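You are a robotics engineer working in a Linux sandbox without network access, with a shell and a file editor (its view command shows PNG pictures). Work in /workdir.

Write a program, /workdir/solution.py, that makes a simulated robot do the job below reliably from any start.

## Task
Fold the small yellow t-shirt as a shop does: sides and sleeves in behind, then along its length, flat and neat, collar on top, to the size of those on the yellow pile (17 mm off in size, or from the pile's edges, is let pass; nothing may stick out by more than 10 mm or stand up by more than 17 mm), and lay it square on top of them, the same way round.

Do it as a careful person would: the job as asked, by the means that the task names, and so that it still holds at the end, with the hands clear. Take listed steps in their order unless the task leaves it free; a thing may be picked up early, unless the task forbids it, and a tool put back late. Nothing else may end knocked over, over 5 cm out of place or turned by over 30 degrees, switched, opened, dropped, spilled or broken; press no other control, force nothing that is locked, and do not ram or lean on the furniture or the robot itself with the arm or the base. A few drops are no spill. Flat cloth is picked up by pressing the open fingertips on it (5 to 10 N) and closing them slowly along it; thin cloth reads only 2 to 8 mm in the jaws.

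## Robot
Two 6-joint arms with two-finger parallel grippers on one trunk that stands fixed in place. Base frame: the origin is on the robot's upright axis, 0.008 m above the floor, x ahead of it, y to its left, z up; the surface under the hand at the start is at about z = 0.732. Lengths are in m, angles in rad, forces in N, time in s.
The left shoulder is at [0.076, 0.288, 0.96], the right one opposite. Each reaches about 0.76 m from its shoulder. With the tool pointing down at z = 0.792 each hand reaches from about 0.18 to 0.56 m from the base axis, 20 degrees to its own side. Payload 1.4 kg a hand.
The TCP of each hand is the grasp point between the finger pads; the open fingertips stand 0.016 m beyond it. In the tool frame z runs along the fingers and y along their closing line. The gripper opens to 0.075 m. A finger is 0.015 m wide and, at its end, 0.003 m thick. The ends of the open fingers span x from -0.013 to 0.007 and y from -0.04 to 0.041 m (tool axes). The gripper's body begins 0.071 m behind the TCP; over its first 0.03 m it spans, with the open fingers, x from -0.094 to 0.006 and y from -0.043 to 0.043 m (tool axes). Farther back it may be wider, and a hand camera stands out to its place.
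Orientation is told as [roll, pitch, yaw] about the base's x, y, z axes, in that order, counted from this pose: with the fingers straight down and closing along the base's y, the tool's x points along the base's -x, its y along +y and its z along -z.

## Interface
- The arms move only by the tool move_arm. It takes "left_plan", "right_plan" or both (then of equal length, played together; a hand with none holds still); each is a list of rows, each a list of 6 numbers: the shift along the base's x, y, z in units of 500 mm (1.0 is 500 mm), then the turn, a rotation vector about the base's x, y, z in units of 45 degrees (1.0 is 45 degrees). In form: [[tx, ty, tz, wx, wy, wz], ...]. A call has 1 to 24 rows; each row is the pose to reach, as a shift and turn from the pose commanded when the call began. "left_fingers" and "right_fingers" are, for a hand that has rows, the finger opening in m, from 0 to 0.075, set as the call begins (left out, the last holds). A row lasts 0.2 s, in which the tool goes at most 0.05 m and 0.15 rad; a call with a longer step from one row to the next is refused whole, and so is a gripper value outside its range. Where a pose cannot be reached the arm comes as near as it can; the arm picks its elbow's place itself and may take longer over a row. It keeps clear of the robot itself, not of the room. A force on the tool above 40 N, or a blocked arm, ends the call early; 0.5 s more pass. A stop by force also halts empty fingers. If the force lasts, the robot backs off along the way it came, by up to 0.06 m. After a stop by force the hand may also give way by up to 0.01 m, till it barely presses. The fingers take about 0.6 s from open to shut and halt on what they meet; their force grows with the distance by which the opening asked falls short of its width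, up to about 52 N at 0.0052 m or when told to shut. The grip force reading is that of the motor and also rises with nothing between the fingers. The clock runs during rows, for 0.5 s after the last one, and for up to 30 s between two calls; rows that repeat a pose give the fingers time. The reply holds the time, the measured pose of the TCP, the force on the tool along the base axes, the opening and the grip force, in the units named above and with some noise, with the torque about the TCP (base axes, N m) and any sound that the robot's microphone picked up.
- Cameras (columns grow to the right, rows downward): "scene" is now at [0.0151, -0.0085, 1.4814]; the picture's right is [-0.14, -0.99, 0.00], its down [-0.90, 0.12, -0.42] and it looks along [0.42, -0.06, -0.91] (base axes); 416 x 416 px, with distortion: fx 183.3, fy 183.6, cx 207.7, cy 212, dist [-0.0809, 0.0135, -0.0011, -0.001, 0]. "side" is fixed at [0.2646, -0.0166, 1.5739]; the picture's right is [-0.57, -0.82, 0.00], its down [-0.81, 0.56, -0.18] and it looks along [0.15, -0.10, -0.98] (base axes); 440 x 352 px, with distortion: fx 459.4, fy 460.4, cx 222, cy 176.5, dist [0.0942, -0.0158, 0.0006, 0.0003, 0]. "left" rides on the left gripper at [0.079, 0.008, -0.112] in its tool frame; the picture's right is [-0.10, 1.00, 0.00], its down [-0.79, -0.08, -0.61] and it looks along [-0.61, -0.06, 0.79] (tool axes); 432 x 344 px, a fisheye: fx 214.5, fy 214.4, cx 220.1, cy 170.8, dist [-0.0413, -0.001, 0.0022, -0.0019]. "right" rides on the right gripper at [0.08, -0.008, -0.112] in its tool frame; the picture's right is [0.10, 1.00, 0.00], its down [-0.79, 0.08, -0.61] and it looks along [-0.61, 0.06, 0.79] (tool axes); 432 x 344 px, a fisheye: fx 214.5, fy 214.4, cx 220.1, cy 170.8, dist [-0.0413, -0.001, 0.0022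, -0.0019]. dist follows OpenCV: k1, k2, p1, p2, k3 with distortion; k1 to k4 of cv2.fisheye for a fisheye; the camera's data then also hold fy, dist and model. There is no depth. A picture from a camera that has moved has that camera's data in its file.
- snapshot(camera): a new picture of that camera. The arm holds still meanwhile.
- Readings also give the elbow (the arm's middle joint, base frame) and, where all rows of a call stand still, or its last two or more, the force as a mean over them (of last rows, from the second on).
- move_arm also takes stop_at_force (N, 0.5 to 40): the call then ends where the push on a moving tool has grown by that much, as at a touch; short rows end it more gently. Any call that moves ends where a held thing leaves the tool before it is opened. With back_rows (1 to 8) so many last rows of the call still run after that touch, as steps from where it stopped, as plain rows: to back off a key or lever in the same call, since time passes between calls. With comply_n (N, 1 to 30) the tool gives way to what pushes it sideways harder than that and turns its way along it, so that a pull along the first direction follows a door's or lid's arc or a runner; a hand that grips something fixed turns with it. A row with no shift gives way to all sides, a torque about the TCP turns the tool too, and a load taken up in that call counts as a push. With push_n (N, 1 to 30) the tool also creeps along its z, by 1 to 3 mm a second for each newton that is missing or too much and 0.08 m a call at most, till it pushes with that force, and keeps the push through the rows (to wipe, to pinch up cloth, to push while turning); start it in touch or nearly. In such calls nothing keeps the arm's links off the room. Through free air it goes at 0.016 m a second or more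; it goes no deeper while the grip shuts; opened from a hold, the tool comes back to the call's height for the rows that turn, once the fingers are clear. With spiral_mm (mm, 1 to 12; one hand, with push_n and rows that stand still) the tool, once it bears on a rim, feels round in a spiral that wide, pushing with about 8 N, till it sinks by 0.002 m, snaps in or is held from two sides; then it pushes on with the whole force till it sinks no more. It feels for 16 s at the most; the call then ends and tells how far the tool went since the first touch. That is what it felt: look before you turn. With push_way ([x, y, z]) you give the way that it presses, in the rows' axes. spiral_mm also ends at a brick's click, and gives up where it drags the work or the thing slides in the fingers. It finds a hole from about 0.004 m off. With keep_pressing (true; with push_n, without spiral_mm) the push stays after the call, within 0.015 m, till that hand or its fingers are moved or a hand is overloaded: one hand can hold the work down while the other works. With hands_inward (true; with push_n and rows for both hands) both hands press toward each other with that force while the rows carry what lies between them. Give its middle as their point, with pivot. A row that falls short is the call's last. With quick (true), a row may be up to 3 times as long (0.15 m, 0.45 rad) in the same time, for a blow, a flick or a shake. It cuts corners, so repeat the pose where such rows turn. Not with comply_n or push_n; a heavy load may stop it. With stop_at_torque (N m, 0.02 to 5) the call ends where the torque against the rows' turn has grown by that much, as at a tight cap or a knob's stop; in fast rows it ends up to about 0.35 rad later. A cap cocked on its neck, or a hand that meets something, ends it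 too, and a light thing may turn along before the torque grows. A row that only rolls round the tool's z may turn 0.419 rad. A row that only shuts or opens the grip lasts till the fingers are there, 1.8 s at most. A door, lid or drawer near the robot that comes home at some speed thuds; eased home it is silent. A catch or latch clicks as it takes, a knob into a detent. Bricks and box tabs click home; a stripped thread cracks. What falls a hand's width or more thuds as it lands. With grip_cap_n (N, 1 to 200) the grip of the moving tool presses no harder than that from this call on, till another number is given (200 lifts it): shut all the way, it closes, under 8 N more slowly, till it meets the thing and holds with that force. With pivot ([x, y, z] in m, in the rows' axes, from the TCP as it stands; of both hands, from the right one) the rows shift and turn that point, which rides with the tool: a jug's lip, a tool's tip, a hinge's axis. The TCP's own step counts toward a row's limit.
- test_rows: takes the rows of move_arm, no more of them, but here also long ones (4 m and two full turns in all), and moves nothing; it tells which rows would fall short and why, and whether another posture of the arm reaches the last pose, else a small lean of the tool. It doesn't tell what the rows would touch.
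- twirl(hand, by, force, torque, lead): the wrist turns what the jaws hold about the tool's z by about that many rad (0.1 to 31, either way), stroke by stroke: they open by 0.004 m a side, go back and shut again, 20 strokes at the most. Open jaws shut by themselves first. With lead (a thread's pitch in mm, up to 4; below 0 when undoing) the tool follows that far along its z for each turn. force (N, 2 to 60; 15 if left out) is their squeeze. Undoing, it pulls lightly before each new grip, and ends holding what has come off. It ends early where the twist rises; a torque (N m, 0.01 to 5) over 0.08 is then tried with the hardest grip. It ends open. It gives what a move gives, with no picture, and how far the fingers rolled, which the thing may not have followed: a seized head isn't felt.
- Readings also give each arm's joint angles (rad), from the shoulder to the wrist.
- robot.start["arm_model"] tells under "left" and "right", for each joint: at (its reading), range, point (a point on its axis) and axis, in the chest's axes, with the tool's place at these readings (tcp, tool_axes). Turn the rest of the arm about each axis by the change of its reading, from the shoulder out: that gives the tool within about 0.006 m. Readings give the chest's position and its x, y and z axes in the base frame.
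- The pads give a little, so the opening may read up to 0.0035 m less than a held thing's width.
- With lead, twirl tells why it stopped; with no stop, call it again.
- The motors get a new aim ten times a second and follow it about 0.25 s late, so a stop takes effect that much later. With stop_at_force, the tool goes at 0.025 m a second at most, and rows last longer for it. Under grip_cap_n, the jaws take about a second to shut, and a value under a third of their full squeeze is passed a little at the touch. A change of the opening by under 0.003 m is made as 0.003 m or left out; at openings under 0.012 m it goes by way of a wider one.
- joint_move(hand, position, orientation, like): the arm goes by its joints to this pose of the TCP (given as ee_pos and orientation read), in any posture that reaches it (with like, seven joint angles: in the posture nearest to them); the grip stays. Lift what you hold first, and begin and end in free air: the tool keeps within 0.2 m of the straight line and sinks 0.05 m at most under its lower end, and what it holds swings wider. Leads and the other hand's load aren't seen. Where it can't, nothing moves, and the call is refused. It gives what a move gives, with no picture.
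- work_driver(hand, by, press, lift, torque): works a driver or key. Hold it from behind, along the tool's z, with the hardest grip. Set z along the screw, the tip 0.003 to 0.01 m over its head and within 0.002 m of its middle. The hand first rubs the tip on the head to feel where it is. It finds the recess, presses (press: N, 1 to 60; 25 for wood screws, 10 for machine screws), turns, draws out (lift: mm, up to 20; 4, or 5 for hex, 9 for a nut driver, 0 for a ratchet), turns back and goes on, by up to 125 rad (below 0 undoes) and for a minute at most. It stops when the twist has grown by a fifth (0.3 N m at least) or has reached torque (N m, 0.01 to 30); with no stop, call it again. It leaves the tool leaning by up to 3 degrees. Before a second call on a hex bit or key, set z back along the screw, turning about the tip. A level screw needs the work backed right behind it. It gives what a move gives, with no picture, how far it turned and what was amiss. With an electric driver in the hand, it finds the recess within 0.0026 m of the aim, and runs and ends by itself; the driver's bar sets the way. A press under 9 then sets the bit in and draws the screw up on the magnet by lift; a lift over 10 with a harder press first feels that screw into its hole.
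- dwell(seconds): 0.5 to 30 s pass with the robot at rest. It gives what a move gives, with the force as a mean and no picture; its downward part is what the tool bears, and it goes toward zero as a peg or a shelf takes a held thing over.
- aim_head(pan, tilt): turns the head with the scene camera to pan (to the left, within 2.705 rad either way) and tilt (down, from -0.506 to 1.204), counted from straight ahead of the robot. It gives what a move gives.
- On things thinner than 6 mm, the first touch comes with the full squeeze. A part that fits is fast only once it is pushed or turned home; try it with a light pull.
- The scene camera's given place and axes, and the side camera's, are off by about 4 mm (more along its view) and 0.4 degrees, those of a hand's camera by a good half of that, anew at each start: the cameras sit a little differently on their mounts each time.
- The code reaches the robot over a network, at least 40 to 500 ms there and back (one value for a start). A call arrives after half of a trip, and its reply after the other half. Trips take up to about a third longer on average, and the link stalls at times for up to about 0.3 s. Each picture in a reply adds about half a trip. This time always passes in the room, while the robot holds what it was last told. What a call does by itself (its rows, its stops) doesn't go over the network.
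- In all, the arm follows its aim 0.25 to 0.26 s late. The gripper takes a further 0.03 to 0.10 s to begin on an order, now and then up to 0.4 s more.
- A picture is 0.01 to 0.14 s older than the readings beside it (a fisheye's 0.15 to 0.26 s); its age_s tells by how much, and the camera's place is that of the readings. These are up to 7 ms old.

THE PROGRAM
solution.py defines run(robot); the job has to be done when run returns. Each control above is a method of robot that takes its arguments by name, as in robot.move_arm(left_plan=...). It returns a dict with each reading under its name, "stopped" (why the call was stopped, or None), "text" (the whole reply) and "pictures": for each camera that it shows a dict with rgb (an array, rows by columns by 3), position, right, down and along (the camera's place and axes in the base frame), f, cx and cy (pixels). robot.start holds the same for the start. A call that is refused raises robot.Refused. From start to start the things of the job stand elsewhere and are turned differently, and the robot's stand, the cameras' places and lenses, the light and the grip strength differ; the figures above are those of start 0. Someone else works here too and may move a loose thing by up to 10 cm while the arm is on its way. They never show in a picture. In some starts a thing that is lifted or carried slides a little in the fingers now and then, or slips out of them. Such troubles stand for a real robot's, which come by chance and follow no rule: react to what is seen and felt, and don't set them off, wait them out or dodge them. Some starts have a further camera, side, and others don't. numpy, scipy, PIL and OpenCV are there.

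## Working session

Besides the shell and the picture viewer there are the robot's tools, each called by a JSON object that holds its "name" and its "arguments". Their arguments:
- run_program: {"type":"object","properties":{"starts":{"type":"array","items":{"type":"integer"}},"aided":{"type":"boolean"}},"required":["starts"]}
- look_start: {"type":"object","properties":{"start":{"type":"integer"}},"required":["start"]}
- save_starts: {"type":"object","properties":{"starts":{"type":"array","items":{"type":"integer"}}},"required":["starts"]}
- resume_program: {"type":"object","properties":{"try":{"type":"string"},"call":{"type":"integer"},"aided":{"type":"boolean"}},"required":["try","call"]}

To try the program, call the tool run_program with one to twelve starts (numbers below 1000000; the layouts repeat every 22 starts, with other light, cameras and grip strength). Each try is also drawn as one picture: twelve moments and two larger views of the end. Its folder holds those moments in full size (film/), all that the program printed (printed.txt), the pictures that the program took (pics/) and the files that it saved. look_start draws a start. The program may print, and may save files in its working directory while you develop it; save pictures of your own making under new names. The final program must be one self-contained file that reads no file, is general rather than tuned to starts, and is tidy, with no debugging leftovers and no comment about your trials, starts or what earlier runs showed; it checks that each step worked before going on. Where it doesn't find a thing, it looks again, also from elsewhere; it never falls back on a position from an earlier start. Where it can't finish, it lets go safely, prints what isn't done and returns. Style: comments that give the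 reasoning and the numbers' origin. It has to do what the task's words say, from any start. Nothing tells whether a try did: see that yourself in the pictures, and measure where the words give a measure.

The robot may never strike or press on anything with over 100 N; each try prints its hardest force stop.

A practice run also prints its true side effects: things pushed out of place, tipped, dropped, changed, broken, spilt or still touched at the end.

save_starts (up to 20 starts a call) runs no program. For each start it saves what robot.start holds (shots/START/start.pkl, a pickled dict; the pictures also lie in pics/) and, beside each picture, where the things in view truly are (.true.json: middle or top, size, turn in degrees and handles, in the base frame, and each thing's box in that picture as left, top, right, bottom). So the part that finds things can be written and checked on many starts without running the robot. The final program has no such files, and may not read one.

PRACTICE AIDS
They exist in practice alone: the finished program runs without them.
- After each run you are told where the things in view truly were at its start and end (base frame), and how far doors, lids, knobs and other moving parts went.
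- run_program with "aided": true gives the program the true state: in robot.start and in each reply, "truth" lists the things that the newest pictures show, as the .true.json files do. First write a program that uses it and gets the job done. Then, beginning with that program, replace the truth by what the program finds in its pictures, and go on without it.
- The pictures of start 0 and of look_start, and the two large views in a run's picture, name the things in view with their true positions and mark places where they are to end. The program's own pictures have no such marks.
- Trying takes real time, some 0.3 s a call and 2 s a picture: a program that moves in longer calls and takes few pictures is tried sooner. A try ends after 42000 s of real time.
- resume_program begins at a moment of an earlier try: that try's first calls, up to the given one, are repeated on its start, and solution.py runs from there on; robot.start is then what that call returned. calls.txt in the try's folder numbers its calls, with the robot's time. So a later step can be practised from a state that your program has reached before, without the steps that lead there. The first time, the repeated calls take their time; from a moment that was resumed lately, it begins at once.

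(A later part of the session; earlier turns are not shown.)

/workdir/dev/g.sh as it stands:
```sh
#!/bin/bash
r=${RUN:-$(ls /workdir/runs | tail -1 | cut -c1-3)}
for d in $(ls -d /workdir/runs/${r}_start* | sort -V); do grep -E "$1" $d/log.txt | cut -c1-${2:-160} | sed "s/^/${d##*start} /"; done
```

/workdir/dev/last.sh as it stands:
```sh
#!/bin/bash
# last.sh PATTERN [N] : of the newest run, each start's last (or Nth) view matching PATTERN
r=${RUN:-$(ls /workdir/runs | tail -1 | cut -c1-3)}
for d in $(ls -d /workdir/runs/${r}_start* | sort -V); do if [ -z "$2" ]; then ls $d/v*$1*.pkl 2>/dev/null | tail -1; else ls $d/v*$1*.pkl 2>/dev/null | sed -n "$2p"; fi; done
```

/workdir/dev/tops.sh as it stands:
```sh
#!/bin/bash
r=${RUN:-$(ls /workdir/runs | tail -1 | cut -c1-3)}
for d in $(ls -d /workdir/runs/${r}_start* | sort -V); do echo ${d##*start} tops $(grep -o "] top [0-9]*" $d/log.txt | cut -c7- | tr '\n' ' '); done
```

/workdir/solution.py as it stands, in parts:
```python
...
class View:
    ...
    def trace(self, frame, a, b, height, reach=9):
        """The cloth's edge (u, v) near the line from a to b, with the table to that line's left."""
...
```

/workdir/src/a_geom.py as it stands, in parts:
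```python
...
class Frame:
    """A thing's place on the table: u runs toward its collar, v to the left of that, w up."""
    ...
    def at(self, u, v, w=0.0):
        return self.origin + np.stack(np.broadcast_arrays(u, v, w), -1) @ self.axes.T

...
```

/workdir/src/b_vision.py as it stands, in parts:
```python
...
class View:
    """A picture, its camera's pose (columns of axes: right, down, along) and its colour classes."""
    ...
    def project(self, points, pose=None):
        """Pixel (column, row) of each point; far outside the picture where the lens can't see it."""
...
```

{"name": "run_program", "arguments": {"starts": [0,1,4,6,7,9,10,11,12,13,15,20], "aided": true}}

```text
start 0: the program ran to its end; ended at 217 s after 115 calls; force stops 0; side effects: none; picture: runs/019_start0/film.png
truly, at the start (base frame, m): small yellow t-shirt middle [0.489, -0.038, 0.734], its own corners (two of the hem, then the upper outer ends) [[0.285, -0.237, 0.733], [0.235, 0.092, 0.734], [0.564, 0.229, 0.735], [0.641, -0.27, 0.735]], the middle of its top edge [0.689, -0.007, 0.733], 100% lying open; folded yellow t-shirt middle [0.349, -0.512, 0.763], turned -117.0 degrees; folded yellow t-shirt middle [0.358, -0.51, 0.742], turned -119.0 degrees
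truly, at the end (base frame, m): small yellow t-shirt middle [0.338, -0.506, 0.789], its own corners (two of the hem, then the upper outer ends) [[0.483, -0.499, 0.775], [0.415, -0.567, 0.774], [0.372, -0.45, 0.788], [0.329, -0.562, 0.791]], the middle of its top edge [0.436, -0.563, 0.788], 26% lying open; folded yellow t-shirt middle [0.349, -0.512, 0.763], turned -117.0 degrees; folded yellow t-shirt middle [0.358, -0.51, 0.742], turned -119.0 degrees

start 1: the program crashed; ended at 64 s after 45 calls; force stops 0; side effects: none; picture: runs/019_start1/film.png
truly, at the start (base frame, m): small yellow t-shirt middle [0.501, 0.154, 0.733], its own corners (two of the hem, then the upper outer ends) [[0.296, -0.044, 0.733], [0.248, 0.285, 0.733], [0.578, 0.42, 0.734], [0.651, -0.079, 0.734]], the middle of its top edge [0.702, 0.183, 0.733], 100% lying open; folded yellow t-shirt middle [0.5, -0.231, 0.762], turned -101.0 degrees; folded yellow t-shirt middle [0.508, -0.226, 0.741], turned -104.0 degrees
truly, at the end (base frame, m): small yellow t-shirt middle [0.501, 0.154, 0.733], its own corners (two of the hem, then the upper outer ends) [[0.296, -0.044, 0.733], [0.248, 0.285, 0.733], [0.578, 0.42, 0.734], [0.651, -0.079, 0.734]], the middle of its top edge [0.702, 0.183, 0.733], 100% lying open
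Traceback (most recent call last):
  File "solution.py", line 731, in run
    rig,F=begin(robot); V=VAR[START]; pile=true_pile(robot,rig,F)
                                           ~~~~~~~~~^^^^^^^^^^^^^
  File "solution.py", line 727, in true_pile
    p=max([t for t in th if t['name'].startswith('folded')],key=lambda t:t['centre'][2]); pile=Frame(*(np.array([*p['centre'][:2],p['foot_top_z'][1]])+off),wrap(np.radians(p['yaw']+90)))
ValueError: max() iterable argument is empty

start 4: the program ran to its end; ended at 243 s after 122 calls; force stops 0; side effects: none; picture: runs/019_start4/film.png
truly, at the start (base frame, m): small yellow t-shirt middle [0.431, -0.02, 0.745], its own corners (two of the hem, then the upper outer ends) [[0.196, -0.182, 0.744], [0.203, 0.151, 0.744], [0.55, 0.229, 0.744], [0.54, -0.275, 0.745]], the middle of its top edge [0.634, -0.025, 0.744], 100% lying open; folded yellow t-shirt middle [0.369, -0.49, 0.773], turned -87.0 degrees; folded yellow t-shirt middle [0.381, -0.483, 0.752], turned -90.0 degrees
truly, at the end (base frame, m): small yellow t-shirt middle [0.358, -0.49, 0.8], its own corners (two of the hem, then the upper outer ends) [[0.462, -0.441, 0.795], [0.478, -0.516, 0.785], [0.359, -0.42, 0.798], [0.391, -0.542, 0.808]], the middle of its top edge [0.463, -0.476, 0.794], 24% lying open; folded yellow t-shirt middle [0.369, -0.49, 0.773], turned -87.0 degrees; folded yellow t-shirt middle [0.381, -0.483, 0.752], turned -90.0 degrees

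start 6: the program crashed; ended at 60 s after 45 calls; force stops 0; side effects: none; picture: runs/019_start6/film.png
truly, at the start (base frame, m): small yellow t-shirt middle [0.57, 0.146, 0.737], its own corners (two of the hem, then the upper outer ends) [[0.367, -0.055, 0.736], [0.315, 0.274, 0.737], [0.643, 0.413, 0.737], [0.722, -0.085, 0.737]], the middle of its top edge [0.77, 0.178, 0.736], 100% lying open
truly, at the end (base frame, m): small yellow t-shirt middle [0.57, 0.146, 0.737], its own corners (two of the hem, then the upper outer ends) [[0.367, -0.055, 0.736], [0.315, 0.274, 0.737], [0.643, 0.413, 0.737], [0.722, -0.085, 0.737]], the middle of its top edge [0.77, 0.178, 0.736], 100% lying open
Traceback (most recent call last):
  File "solution.py", line 731, in run
    rig,F=begin(robot); V=VAR[START]; pile=true_pile(robot,rig,F)
                                           ~~~~~~~~~^^^^^^^^^^^^^
  File "solution.py", line 727, in true_pile
    p=max([t for t in th if t['name'].startswith('folded')],key=lambda t:t['centre'][2]); pile=Frame(*(np.array([*p['centre'][:2],p['foot_top_z'][1]])+off),wrap(np.radians(p['yaw']+90)))
ValueError: max() iterable argument is empty

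start 7: the program crashed; ended at 61 s after 45 calls; force stops 0; side effects: none; picture: runs/019_start7/film.png
truly, at the start (base frame, m): small yellow t-shirt middle [0.46, 0.137, 0.745], its own corners (two of the hem, then the upper outer ends) [[0.234, -0.038, 0.745], [0.221, 0.295, 0.745], [0.564, 0.394, 0.746], [0.584, -0.11, 0.746]], the middle of its top edge [0.662, 0.145, 0.745], 100% lying open; folded yellow t-shirt middle [0.431, -0.325, 0.774], turned -55.0 degrees; folded yellow t-shirt middle [0.437, -0.315, 0.753], turned -57.0 degrees
truly, at the end (base frame, m): small yellow t-shirt middle [0.46, 0.137, 0.745], its own corners (two of the hem, then the upper outer ends) [[0.234, -0.038, 0.745], [0.221, 0.295, 0.745], [0.564, 0.394, 0.746], [0.584, -0.11, 0.746]], the middle of its top edge [0.662, 0.145, 0.745], 100% lying open
Traceback (most recent call last):
  File "solution.py", line 731, in run
    rig,F=begin(robot); V=VAR[START]; pile=true_pile(robot,rig,F)
                                           ~~~~~~~~~^^^^^^^^^^^^^
  File "solution.py", line 727, in true_pile
    p=max([t for t in th if t['name'].startswith('folded')],key=lambda t:t['centre'][2]); pile=Frame(*(np.array([*p['centre'][:2],p['foot_top_z'][1]])+off),wrap(np.radians(p['yaw']+90)))
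ValueError: max() iterable argument is empty

start 9: the program ran to its end; ended at 242 s after 122 calls; force stops 0; side effects: none; picture: runs/019_start9/film.png
truly, at the start (base frame, m): small yellow t-shirt middle [0.408, 0.053, 0.738], its own corners (two of the hem, then the upper outer ends) [[0.171, -0.105, 0.737], [0.183, 0.227, 0.737], [0.532, 0.301, 0.738], [0.513, -0.203, 0.738]], the middle of its top edge [0.611, 0.045, 0.737], 100% lying open; folded yellow t-shirt middle [0.388, -0.402, 0.766], turned -98.0 degrees; folded yellow t-shirt middle [0.398, -0.404, 0.745], turned -101.0 degrees
truly, at the end (base frame, m): small yellow t-shirt middle [0.387, -0.404, 0.794], its own corners (two of the hem, then the upper outer ends) [[0.496, -0.348, 0.788], [0.438, -0.421, 0.778], [0.443, -0.351, 0.799], [0.438, -0.457, 0.786]], the middle of its top edge [0.481, -0.411, 0.778], 26% lying open; folded yellow t-shirt middle [0.388, -0.402, 0.766], turned -98.0 degrees; folded yellow t-shirt middle [0.398, -0.404, 0.745], turned -101.0 degrees

start 10: the program crashed; ended at 74 s after 45 calls; force stops 0; side effects: none; picture: runs/019_start10/film.png
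truly, at the start (base frame, m): small yellow t-shirt middle [0.538, 0.174, 0.741], its own corners (two of the hem, then the upper outer ends) [[0.399, -0.075, 0.74], [0.258, 0.227, 0.741], [0.535, 0.451, 0.741], [0.749, -0.006, 0.741]], the middle of its top edge [0.722, 0.26, 0.74], 100% lying open; folded yellow t-shirt middle [0.432, -0.294, 0.77], turned -81.0 degrees; folded yellow t-shirt middle [0.441, -0.29, 0.748], turned -83.0 degrees
truly, at the end (base frame, m): small yellow t-shirt middle [0.538, 0.174, 0.741], its own corners (two of the hem, then the upper outer ends) [[0.399, -0.075, 0.74], [0.258, 0.227, 0.741], [0.535, 0.451, 0.741], [0.749, -0.006, 0.741]], the middle of its top edge [0.722, 0.26, 0.74], 100% lying open
Traceback (most recent call last):
  File "solution.py", line 731, in run
    rig,F=begin(robot); V=VAR[START]; pile=true_pile(robot,rig,F)
                                           ~~~~~~~~~^^^^^^^^^^^^^
  File "solution.py", line 727, in true_pile
    p=max([t for t in th if t['name'].startswith('folded')],key=lambda t:t['centre'][2]); pile=Frame(*(np.array([*p['centre'][:2],p['foot_top_z'][1]])+off),wrap(np.radians(p['yaw']+90)))
ValueError: max() iterable argument is empty

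start 11: the program ran to its end; ended at 214 s after 122 calls; force stops 0; side effects: none; picture: runs/019_start11/film.png
truly, at the start (base frame, m): small yellow t-shirt middle [0.441, -0.026, 0.735], its own corners (two of the hem, then the upper outer ends) [[0.208, -0.191, 0.735], [0.211, 0.142, 0.735], [0.558, 0.225, 0.736], [0.554, -0.279, 0.736]], the middle of its top edge [0.644, -0.028, 0.735], 100% lying open; folded yellow t-shirt middle [0.302, -0.443, 0.764], turned -85.0 degrees; folded yellow t-shirt middle [0.314, -0.433, 0.743], turned -88.0 degrees
truly, at the end (base frame, m): small yellow t-shirt middle [0.309, -0.447, 0.793], its own corners (two of the hem, then the upper outer ends) [[0.415, -0.42, 0.777], [0.392, -0.467, 0.776], [0.337, -0.377, 0.784], [0.369, -0.481, 0.793]], the middle of its top edge [0.395, -0.427, 0.79], 21% lying open; folded yellow t-shirt middle [0.302, -0.443, 0.764], turned -85.0 degrees; folded yellow t-shirt middle [0.314, -0.433, 0.743], turned -88.0 degrees

start 12: the program ran to its end; ended at 209 s after 113 calls; force stops 0; side effects: none; picture: runs/019_start12/film.png
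truly, at the start (base frame, m): small yellow t-shirt middle [0.52, -0.101, 0.738], its own corners (two of the hem, then the upper outer ends) [[0.285, -0.263, 0.738], [0.292, 0.07, 0.738], [0.64, 0.149, 0.739], [0.629, -0.355, 0.738]], the middle of its top edge [0.723, -0.105, 0.737], 100% lying open; folded yellow t-shirt middle [0.384, -0.537, 0.767], turned -82.0 degrees; folded yellow t-shirt middle [0.394, -0.53, 0.746], turned -85.0 degrees
truly, at the end (base frame, m): small yellow t-shirt middle [0.385, -0.535, 0.796], its own corners (two of the hem, then the upper outer ends) [[0.46, -0.5, 0.779], [0.433, -0.563, 0.779], [0.42, -0.474, 0.781], [0.456, -0.554, 0.8]], the middle of its top edge [0.466, -0.491, 0.78], 24% lying open; folded yellow t-shirt middle [0.384, -0.537, 0.767], turned -82.0 degrees; folded yellow t-shirt middle [0.394, -0.53, 0.746], turned -85.0 degrees

start 13: the program ran to its end; ended at 224 s after 114 calls; force stops 0; side effects: none; picture: runs/019_start13/film.png
truly, at the start (base frame, m): small yellow t-shirt middle [0.483, -0.062, 0.75], its own corners (two of the hem, then the upper outer ends) [[0.211, -0.15, 0.75], [0.313, 0.167, 0.75], [0.669, 0.144, 0.751], [0.515, -0.337, 0.751]], the middle of its top edge [0.676, -0.124, 0.75], 100% lying open; folded yellow t-shirt middle [0.396, -0.555, 0.779], turned -128.0 degrees; folded yellow t-shirt middle [0.405, -0.553, 0.758], turned -131.0 degrees
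truly, at the end (base frame, m): small yellow t-shirt middle [0.375, -0.544, 0.806], its own corners (two of the hem, then the upper outer ends) [[0.49, -0.557, 0.793], [0.406, -0.605, 0.791], [0.435, -0.52, 0.808], [0.378, -0.613, 0.807]], the middle of its top edge [0.45, -0.627, 0.791], 28% lying open; folded yellow t-shirt middle [0.396, -0.555, 0.779], turned -128.0 degrees; folded yellow t-shirt middle [0.405, -0.553, 0.758], turned -131.0 degrees

start 15: the program ran to its end; ended at 209 s after 112 calls; force stops 0; side effects: none; picture: runs/019_start15/film.png
truly, at the start (base frame, m): small yellow t-shirt middle [0.507, -0.111, 0.736], its own corners (two of the hem, then the upper outer ends) [[0.248, -0.232, 0.735], [0.31, 0.096, 0.735], [0.667, 0.115, 0.736], [0.572, -0.381, 0.736]], the middle of its top edge [0.706, -0.149, 0.735], 100% lying open; folded yellow t-shirt middle [0.356, -0.585, 0.764], turned -126.0 degrees; folded yellow t-shirt middle [0.365, -0.582, 0.743], turned -129.0 degrees
truly, at the end (base frame, m): small yellow t-shirt middle [0.344, -0.571, 0.79], its own corners (two of the hem, then the upper outer ends) [[0.49, -0.582, 0.774], [0.373, -0.609, 0.776], [0.396, -0.61, 0.781], [0.367, -0.643, 0.787]], the middle of its top edge [0.42, -0.657, 0.776], 30% lying open; folded yellow t-shirt middle [0.356, -0.585, 0.764], turned -126.0 degrees; folded yellow t-shirt middle [0.365, -0.582, 0.743], turned -129.0 degrees

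start 20: the program crashed; ended at 60 s after 36 calls; force stops 0; side effects: none; picture: runs/019_start20/film.png
truly, at the start (base frame, m): small yellow t-shirt middle [0.46, 0.221, 0.74], its own corners (two of the hem, then the upper outer ends) [[0.242, 0.037, 0.739], [0.217, 0.369, 0.739], [0.555, 0.482, 0.74], [0.594, -0.021, 0.74]], the middle of its top edge [0.662, 0.237, 0.739], 100% lying open; folded yellow t-shirt middle [0.497, -0.31, 0.768], turned -80.0 degrees; folded yellow t-shirt middle [0.507, -0.305, 0.747], turned -83.0 degrees
truly, at the end (base frame, m): small yellow t-shirt middle [0.46, 0.221, 0.74], its own corners (two of the hem, then the upper outer ends) [[0.242, 0.037, 0.739], [0.217, 0.369, 0.739], [0.555, 0.482, 0.74], [0.594, -0.021, 0.74]], the middle of its top edge [0.662, 0.237, 0.739], 100% lying open
Traceback (most recent call last):
  File "solution.py", line 731, in run
    rig,F=begin(robot); V=VAR[START]; pile=true_pile(robot,rig,F)
          ~~~~~^^^^^^^
  File "solution.py", line 614, in begin
    F,mis,n=calibrate(rig); LOG('cal',mis,n,F.origin,F.yaw,rig.reply['t'],time.time()-T0)
            ~~~~~~~~~^^^^^
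  File "solution.py", line 558, in calibrate
    rig.travel({hand: (arm.at(reach, 0.0, height), aim(arm.yaw, pitch, s * lean) @ rot_z(s * roll))})
    ~~~~~~~~~~^^^^^^^^^^^^^^^^^^^^^^^^^^^^^^^^^^^^^^^^^^^^^^^^^^^^^^^^^^^^^^^^^^^^^^^^^^^^^^^^^^^^^^^
  File "solution.py", line 528, in travel
    self.swing({hand: inverse(hand, *self.cal.command(hand, *pose))[0] for hand, pose in goals.items()}, fingers)
    ~~~~~~~~~~^^^^^^^^^^^^^^^^^^^^^^^^^^^^^^^^^^^^^^^^^^^^^^^^^^^^^^^^^^^^^^^^^^^^^^^^^^^^^^^^^^^^^^^^^^^^^^^^^^^
  File "solution.py", line 525, in swing
    raise Trouble("an arm was stopped on its way: " + stopped)
<run_path>.Trouble: an arm was stopped on its way: right hand out of reach, approached as far as the arm can: row 6 (row 6: the arm would meet the robot's body; short by 0.004 m and 0.017 rad)
```

```bash
cd /workdir; dev/g.sh "^RES|^cal" 210 | sed 's/{[^}]*} //; s/RES //'; dev/tops.sh
```

```text
0 cal 0.40936102320904943 19 [ 0.26478552 -0.07404452  0.72387659] 0.15236617306259112 61.2 54.43648719787598
0 -1 right gap [3.0] edge [98, 99, 99, 98, 102]   
0 1 left gap [3.4] edge [110, 109, 103, 104, 105]   
0 strip [205. 176.] moved [3. 5.] -0.6
0 dragged -0.146 12
0 len gap [3.4, 4.2] w [193. 201.] fold 0.234 skew 2.1 far [0.438 0.441 0.456]   
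0 place gap [3.8] 
1 cal 0.348790462059878 19 [0.27593233 0.11983854 0.72604287] 0.14678699887933888 61.4 59.843085050582886
4 cal 0.3029992910425743 19 [ 0.20383668 -0.01396119  0.73681681] -0.020912329437990988 65.7 63.65919733047485
4 slide 0.033 [ 0.037 -0.016  0.   ] 0.92 
4 -1 right gap [2.9] edge [93, 95, 97, 98, 105]   
4 1 left gap [3.2] edge [0, 101, 96, 99, 101]   
4 strip [195. 170.] moved [1. 6.] -0.8
4 dragged -0.164 12
4 len gap [4.0, 6.8] w [166. 207.] fold 0.263 skew 1.7 far [0.468 0.472 0.479]   
4 place gap [3.4] 
6 cal 0.26070268585290757 19 [0.34613867 0.11022818 0.7298485 ] 0.1592678997907994 57.6 56.20059299468994
7 cal 0.29956645631127005 19 [0.23165878 0.12784256 0.73734009] 0.0365001863194704 58.2 57.91352415084839
9 cal 0.30492211716602124 19 [0.18115398 0.06011366 0.72968906] -0.035281022153492006 66.0 62.1994149684906
9 slide 0.056 [0.06  0.001 0.   ] 0.98 
9 -1 right gap [2.8] edge [98, 96, 96, 96, 100]   
9 1 left gap [2.3] edge [96, 96, 93, 97, 102]   
9 strip [189. 175.] moved [ 1. -1.] 1.0
9 dragged -0.145 11
9 len gap [3.7, 3.9] w [171. 190.] fold 0.248 skew 5.0 far [0.444 0.45  0.459]   
9 place gap [3.7] 
10 cal 0.3189997458624731 19 [0.33227295 0.07549066 0.73294665] 0.4371565654377396 70.2 60.44570469856262
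11 cal 0.327419815367836 19 [ 0.21277045 -0.02508884  0.72737126] -0.006926591736980715 56.3 53.382277727127075
11 slide 0.023 [ 0.026 -0.002  0.   ] 0.88 
11 -1 right gap [2.9] edge [99, 99, 98, 99, 103]   
11 1 left gap [2.9] edge [90, 94, 95, 98, 103]   
11 strip [186. 180.] moved [ 3. -5.] 1.5
11 dragged -0.138 12
11 len gap [3.2, 2.9] w [181. 187.] fold 0.23 skew 1.9 far [0.429 0.437 0.455]   
11 place gap [3.2] 
12 cal 0.2862051528985579 19 [ 0.29205427 -0.09595538  0.73273304] -0.02139019596306895 61.1 53.63397526741028
12 -1 right gap [3.0] edge [101, 101, 100, 99, 102]   
12 1 left gap [2.9] edge [97, 98, 98, 96, 97]   
12 strip [194. 175.] moved [ 3. -3.] -0.1
12 dragged -0.138 12
12 len gap [3.7, 3.8] w [179. 202.] fold 0.232 skew -0.8 far [0.433 0.441 0.461]   
12 place gap [3.7] 
13 cal 0.37421709178156753 19 [0.26701468 0.00833702 0.74361566] -0.3102576406310376 64.5 62.57425594329834
13 -1 right gap [3.2] edge [88, 89, 93, 97, 102]   
13 1 left gap [2.5] edge [109, 107, 106, 108, 110]   
13 strip [187. 174.] moved [ 8. 13.] -1.4
13 dragged -0.143 3
13 len gap [3.9, 4.2] w [189. 181.] fold 0.234 skew -4.1 far [0.43  0.436 0.452]   
13 place gap [3.7] 
15 cal 0.27135575200941386 19 [ 0.28325928 -0.07010905  0.72822755] -0.18783987168617342 60.0 53.1360125541687
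15 -1 right gap [2.9] edge [100, 101, 101, 102, 106]   
15 1 left gap [2.2] edge [101, 103, 105, 111, 117]   
15 strip [195. 189.] moved [ 2. -2.] 1.5
15 dragged -0.134 12
15 len gap [3.6, 4.3] w [175. 256.] fold 0.256 skew -0.9 far [0.433 0.446 0.456]   
15 place gap [5.8] 
0 tops 16 32 32 198 41
1 tops 13
4 tops 14 13 28 33 196 48
6 tops 13
7 tops 14
9 tops 15 14 28 33 193 50
10 tops 14
11 tops 14 14 30 32 193 43
12 tops 12 28 29 192 40
13 tops 12 31 31 198 44
15 tops 13 31 30 191 67
20 tops
```

```bash
cd /workdir && cat > dev/top.py <<'E'
"""top.py files... : any saved views as pictures from above in their frames, with the nominal 189x229 box"""
import sys,pickle,os
from PIL import Image,ImageDraw
exec(open('/workdir/src/a_geom.py').read()); exec(open('/workdir/src/b_vision.py').read())
rows=[[]]
for f in sys.argv[1:]:
    if f=='/': rows.append([]); continue
    d=pickle.load(open(f,'rb')); v=View(d['pic']); v.pose=d['pose']; F=Frame(*d['frame']); strip='_park' in f or 'strip' in f
    W=int(os.environ.get('W',200)); r=0.26/W; H=int((0.5 if strip else 0.3)/r); z=0.008 if strip else 0.0 if 'pile' in f else 0.016
    uv=v.project(F.at(0.22-(np.arange(H)[:,None]-H/2)*r,-(np.arange(W)-W/2)*r,z)).astype(np.float32)
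    a=cv2.remap(d['pic']['rgb'],uv[...,0],uv[...,1],cv2.INTER_CUBIC); a=(a*(205/np.percentile(a[...,0],90))).clip(0,255).astype(np.uint8)
    im=Image.fromarray(a); D=ImageDraw.Draw(im); D.text((3,3),f.split('start')[-1][:-4],fill=(255,0,255)); l=0.226 if strip else 0.1145
    for sx in(-1,1):
        for sy in(-1,1): x,y=W/2+sx*0.0945/r,H/2+sy*l/r; D.line([(x-sx*14,y),(x,y),(x,y-sy*14)],fill=(0,0,255))
    rows[-1].append(im)
M=Image.new('RGB',(W*max(map(len,rows)),sum(r[0].height for r in rows if r))); y=0
for r in rows:
    for k,i in enumerate(r): M.paste(i,(k*W,y))
    y+=r[0].height if r else 0
M.save('/tmp/a.png')
E
W=220 python3 dev/top.py $(dev/last.sh scene_park) / $(dev/last.sh right_packet) / $(dev/last.sh right_laid) / $(dev/last.sh right_patted) / $(dev/last.sh right_pile); ls runs/019_start0/*.pkl | tail -3; python3 - <<'E'
import pickle,glob
for s in (0,4,9,11,12,13,15):
    o=[]
    for k in ('packet','laid','patted'):
        d=pickle.load(open(glob.glob(f'/workdir/runs/019_start{s}/v*right_{k}.pkl')[0],'rb')); t=[t for t in d['truth'] if 'own_corners' in t]
        o.append((round((t[0]['top_z']-d['frame'][2])*1e3),round((t[0]['centre'][2]-d['frame'][2])*1e3)) if t else None)
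    print(s,o)
E
```

```text
runs/019_start0/v10_right_laid.pkl
runs/019_start0/v11_right_prof.pkl
runs/019_start0/v12_right_patted.pkl
0 [(41, 19), (42, 21), (41, 20)]
4 [(48, 17), (41, 19), (40, 17)]
9 [(50, 18), (56, 21), (48, 18)]
11 [(43, 18), (60, 23), (49, 20)]
12 [(40, 15), (55, 21), (48, 18)]
13 [(44, 17), (48, 18), (48, 16)]
15 [(67, 18), (53, 17), (52, 16)]
```

View /tmp/a.png

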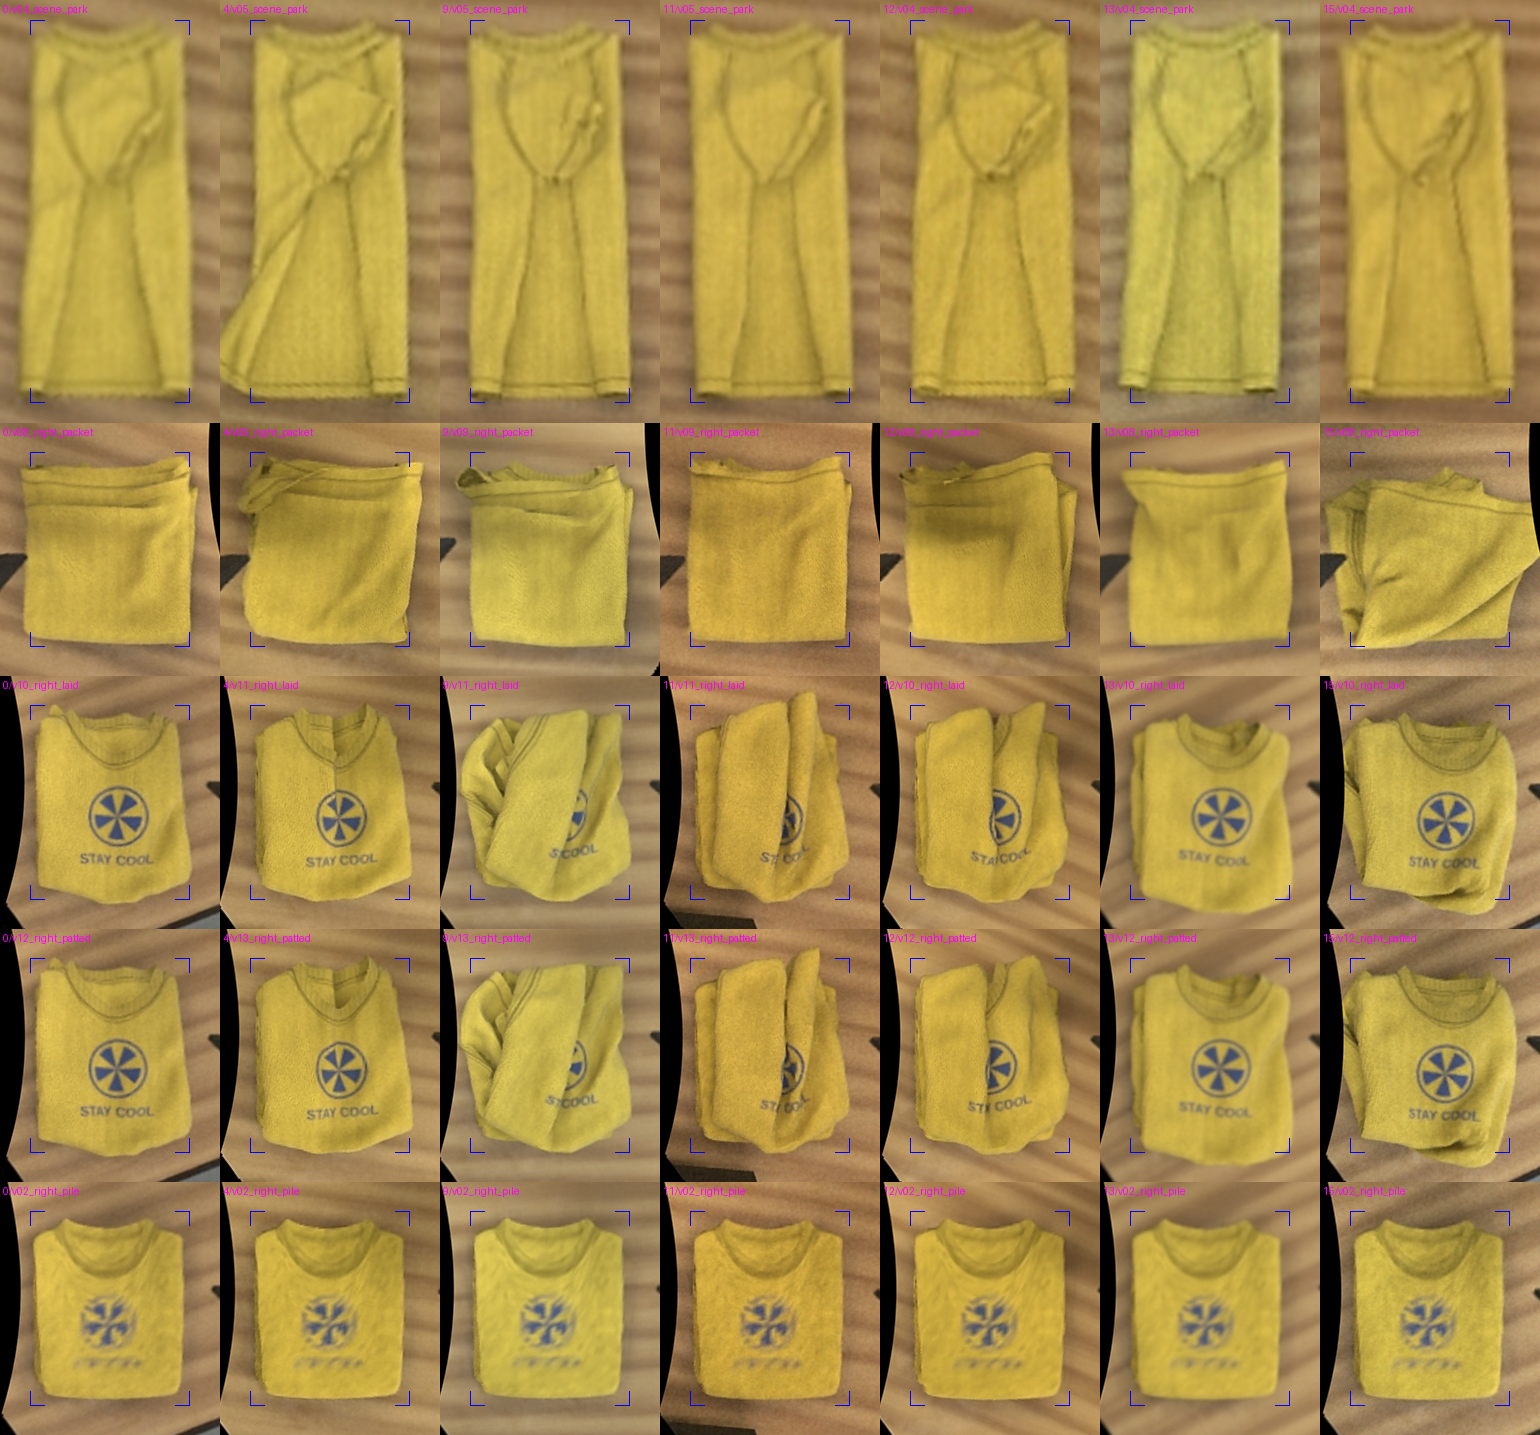

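```bash
cd /workdir && cat > dev/ld.py <<'E'
import sys,pickle,os,glob
from PIL import Image,ImageDraw
for f in sorted(glob.glob('/workdir/src/[a-y]_*.py')): exec(open(f).read())
np.set_printoptions(suppress=True,linewidth=200)
def ld(pat,k=-1):
    d=pickle.load(open(sorted(glob.glob('/workdir/runs/'+pat))[k],'rb')); v=View(d['pic']); v.pose=d['pose']; return v,Frame(*d['frame']),d
E
python3 - <<'E'
exec(open('/workdir/dev/ld.py').read())
for k in (-2,-1):
  v,F,d=ld('019_start11/*scene_park.pkl',k)
  for side in(1,-1):
    e=v.trace(F,*[(0.02,side*0.093),(0.40,side*0.093)][::side],0.008); print((e[::6]*1e3).round().astype(int).T)
E
grep -n "def edge_at" -A1 solution.py | cut -c1-250; grep -n "def widths" -A6 solution.py | head -3
```

```text
[]
[[ 400  370  341  311  282  252  222  193  163  134  104   74   45]
 [-105 -103 -102 -100  -97  -98  -97  -98  -98  -99  -98 -100  -99]]
[[ 20  50  79 109 138 168 198 227 257 286 316 346 375]
 [ 88  88  90  90  92  92  91  90  91  93  92  93  95]]
[[400 370 341 311 282 252 222 193 163 134 104  74  45]
 [-86 -86 -87 -87 -87 -90 -90 -92 -93 -94 -95 -96 -97]]
655:def edge_at(e,side,us=(0.04,0.13,0.22,0.31,0.38)): return [int(round(side*1e3*np.median(e[abs(e[:,0]-u)<0.02,1]))) if (abs(e[:,0]-u)<0.02).any() else 0 for u in us]
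656-def strip_frame(view,F,u0=0.02,u1=0.40,z=0.008):
622:def widths(view,F,us=(0.02,0.12,0.22,0.32,0.40),z=0.01):
623-    vs=np.arange(-0.3,0.3,0.001); out=[]
624-    for u in us:
```

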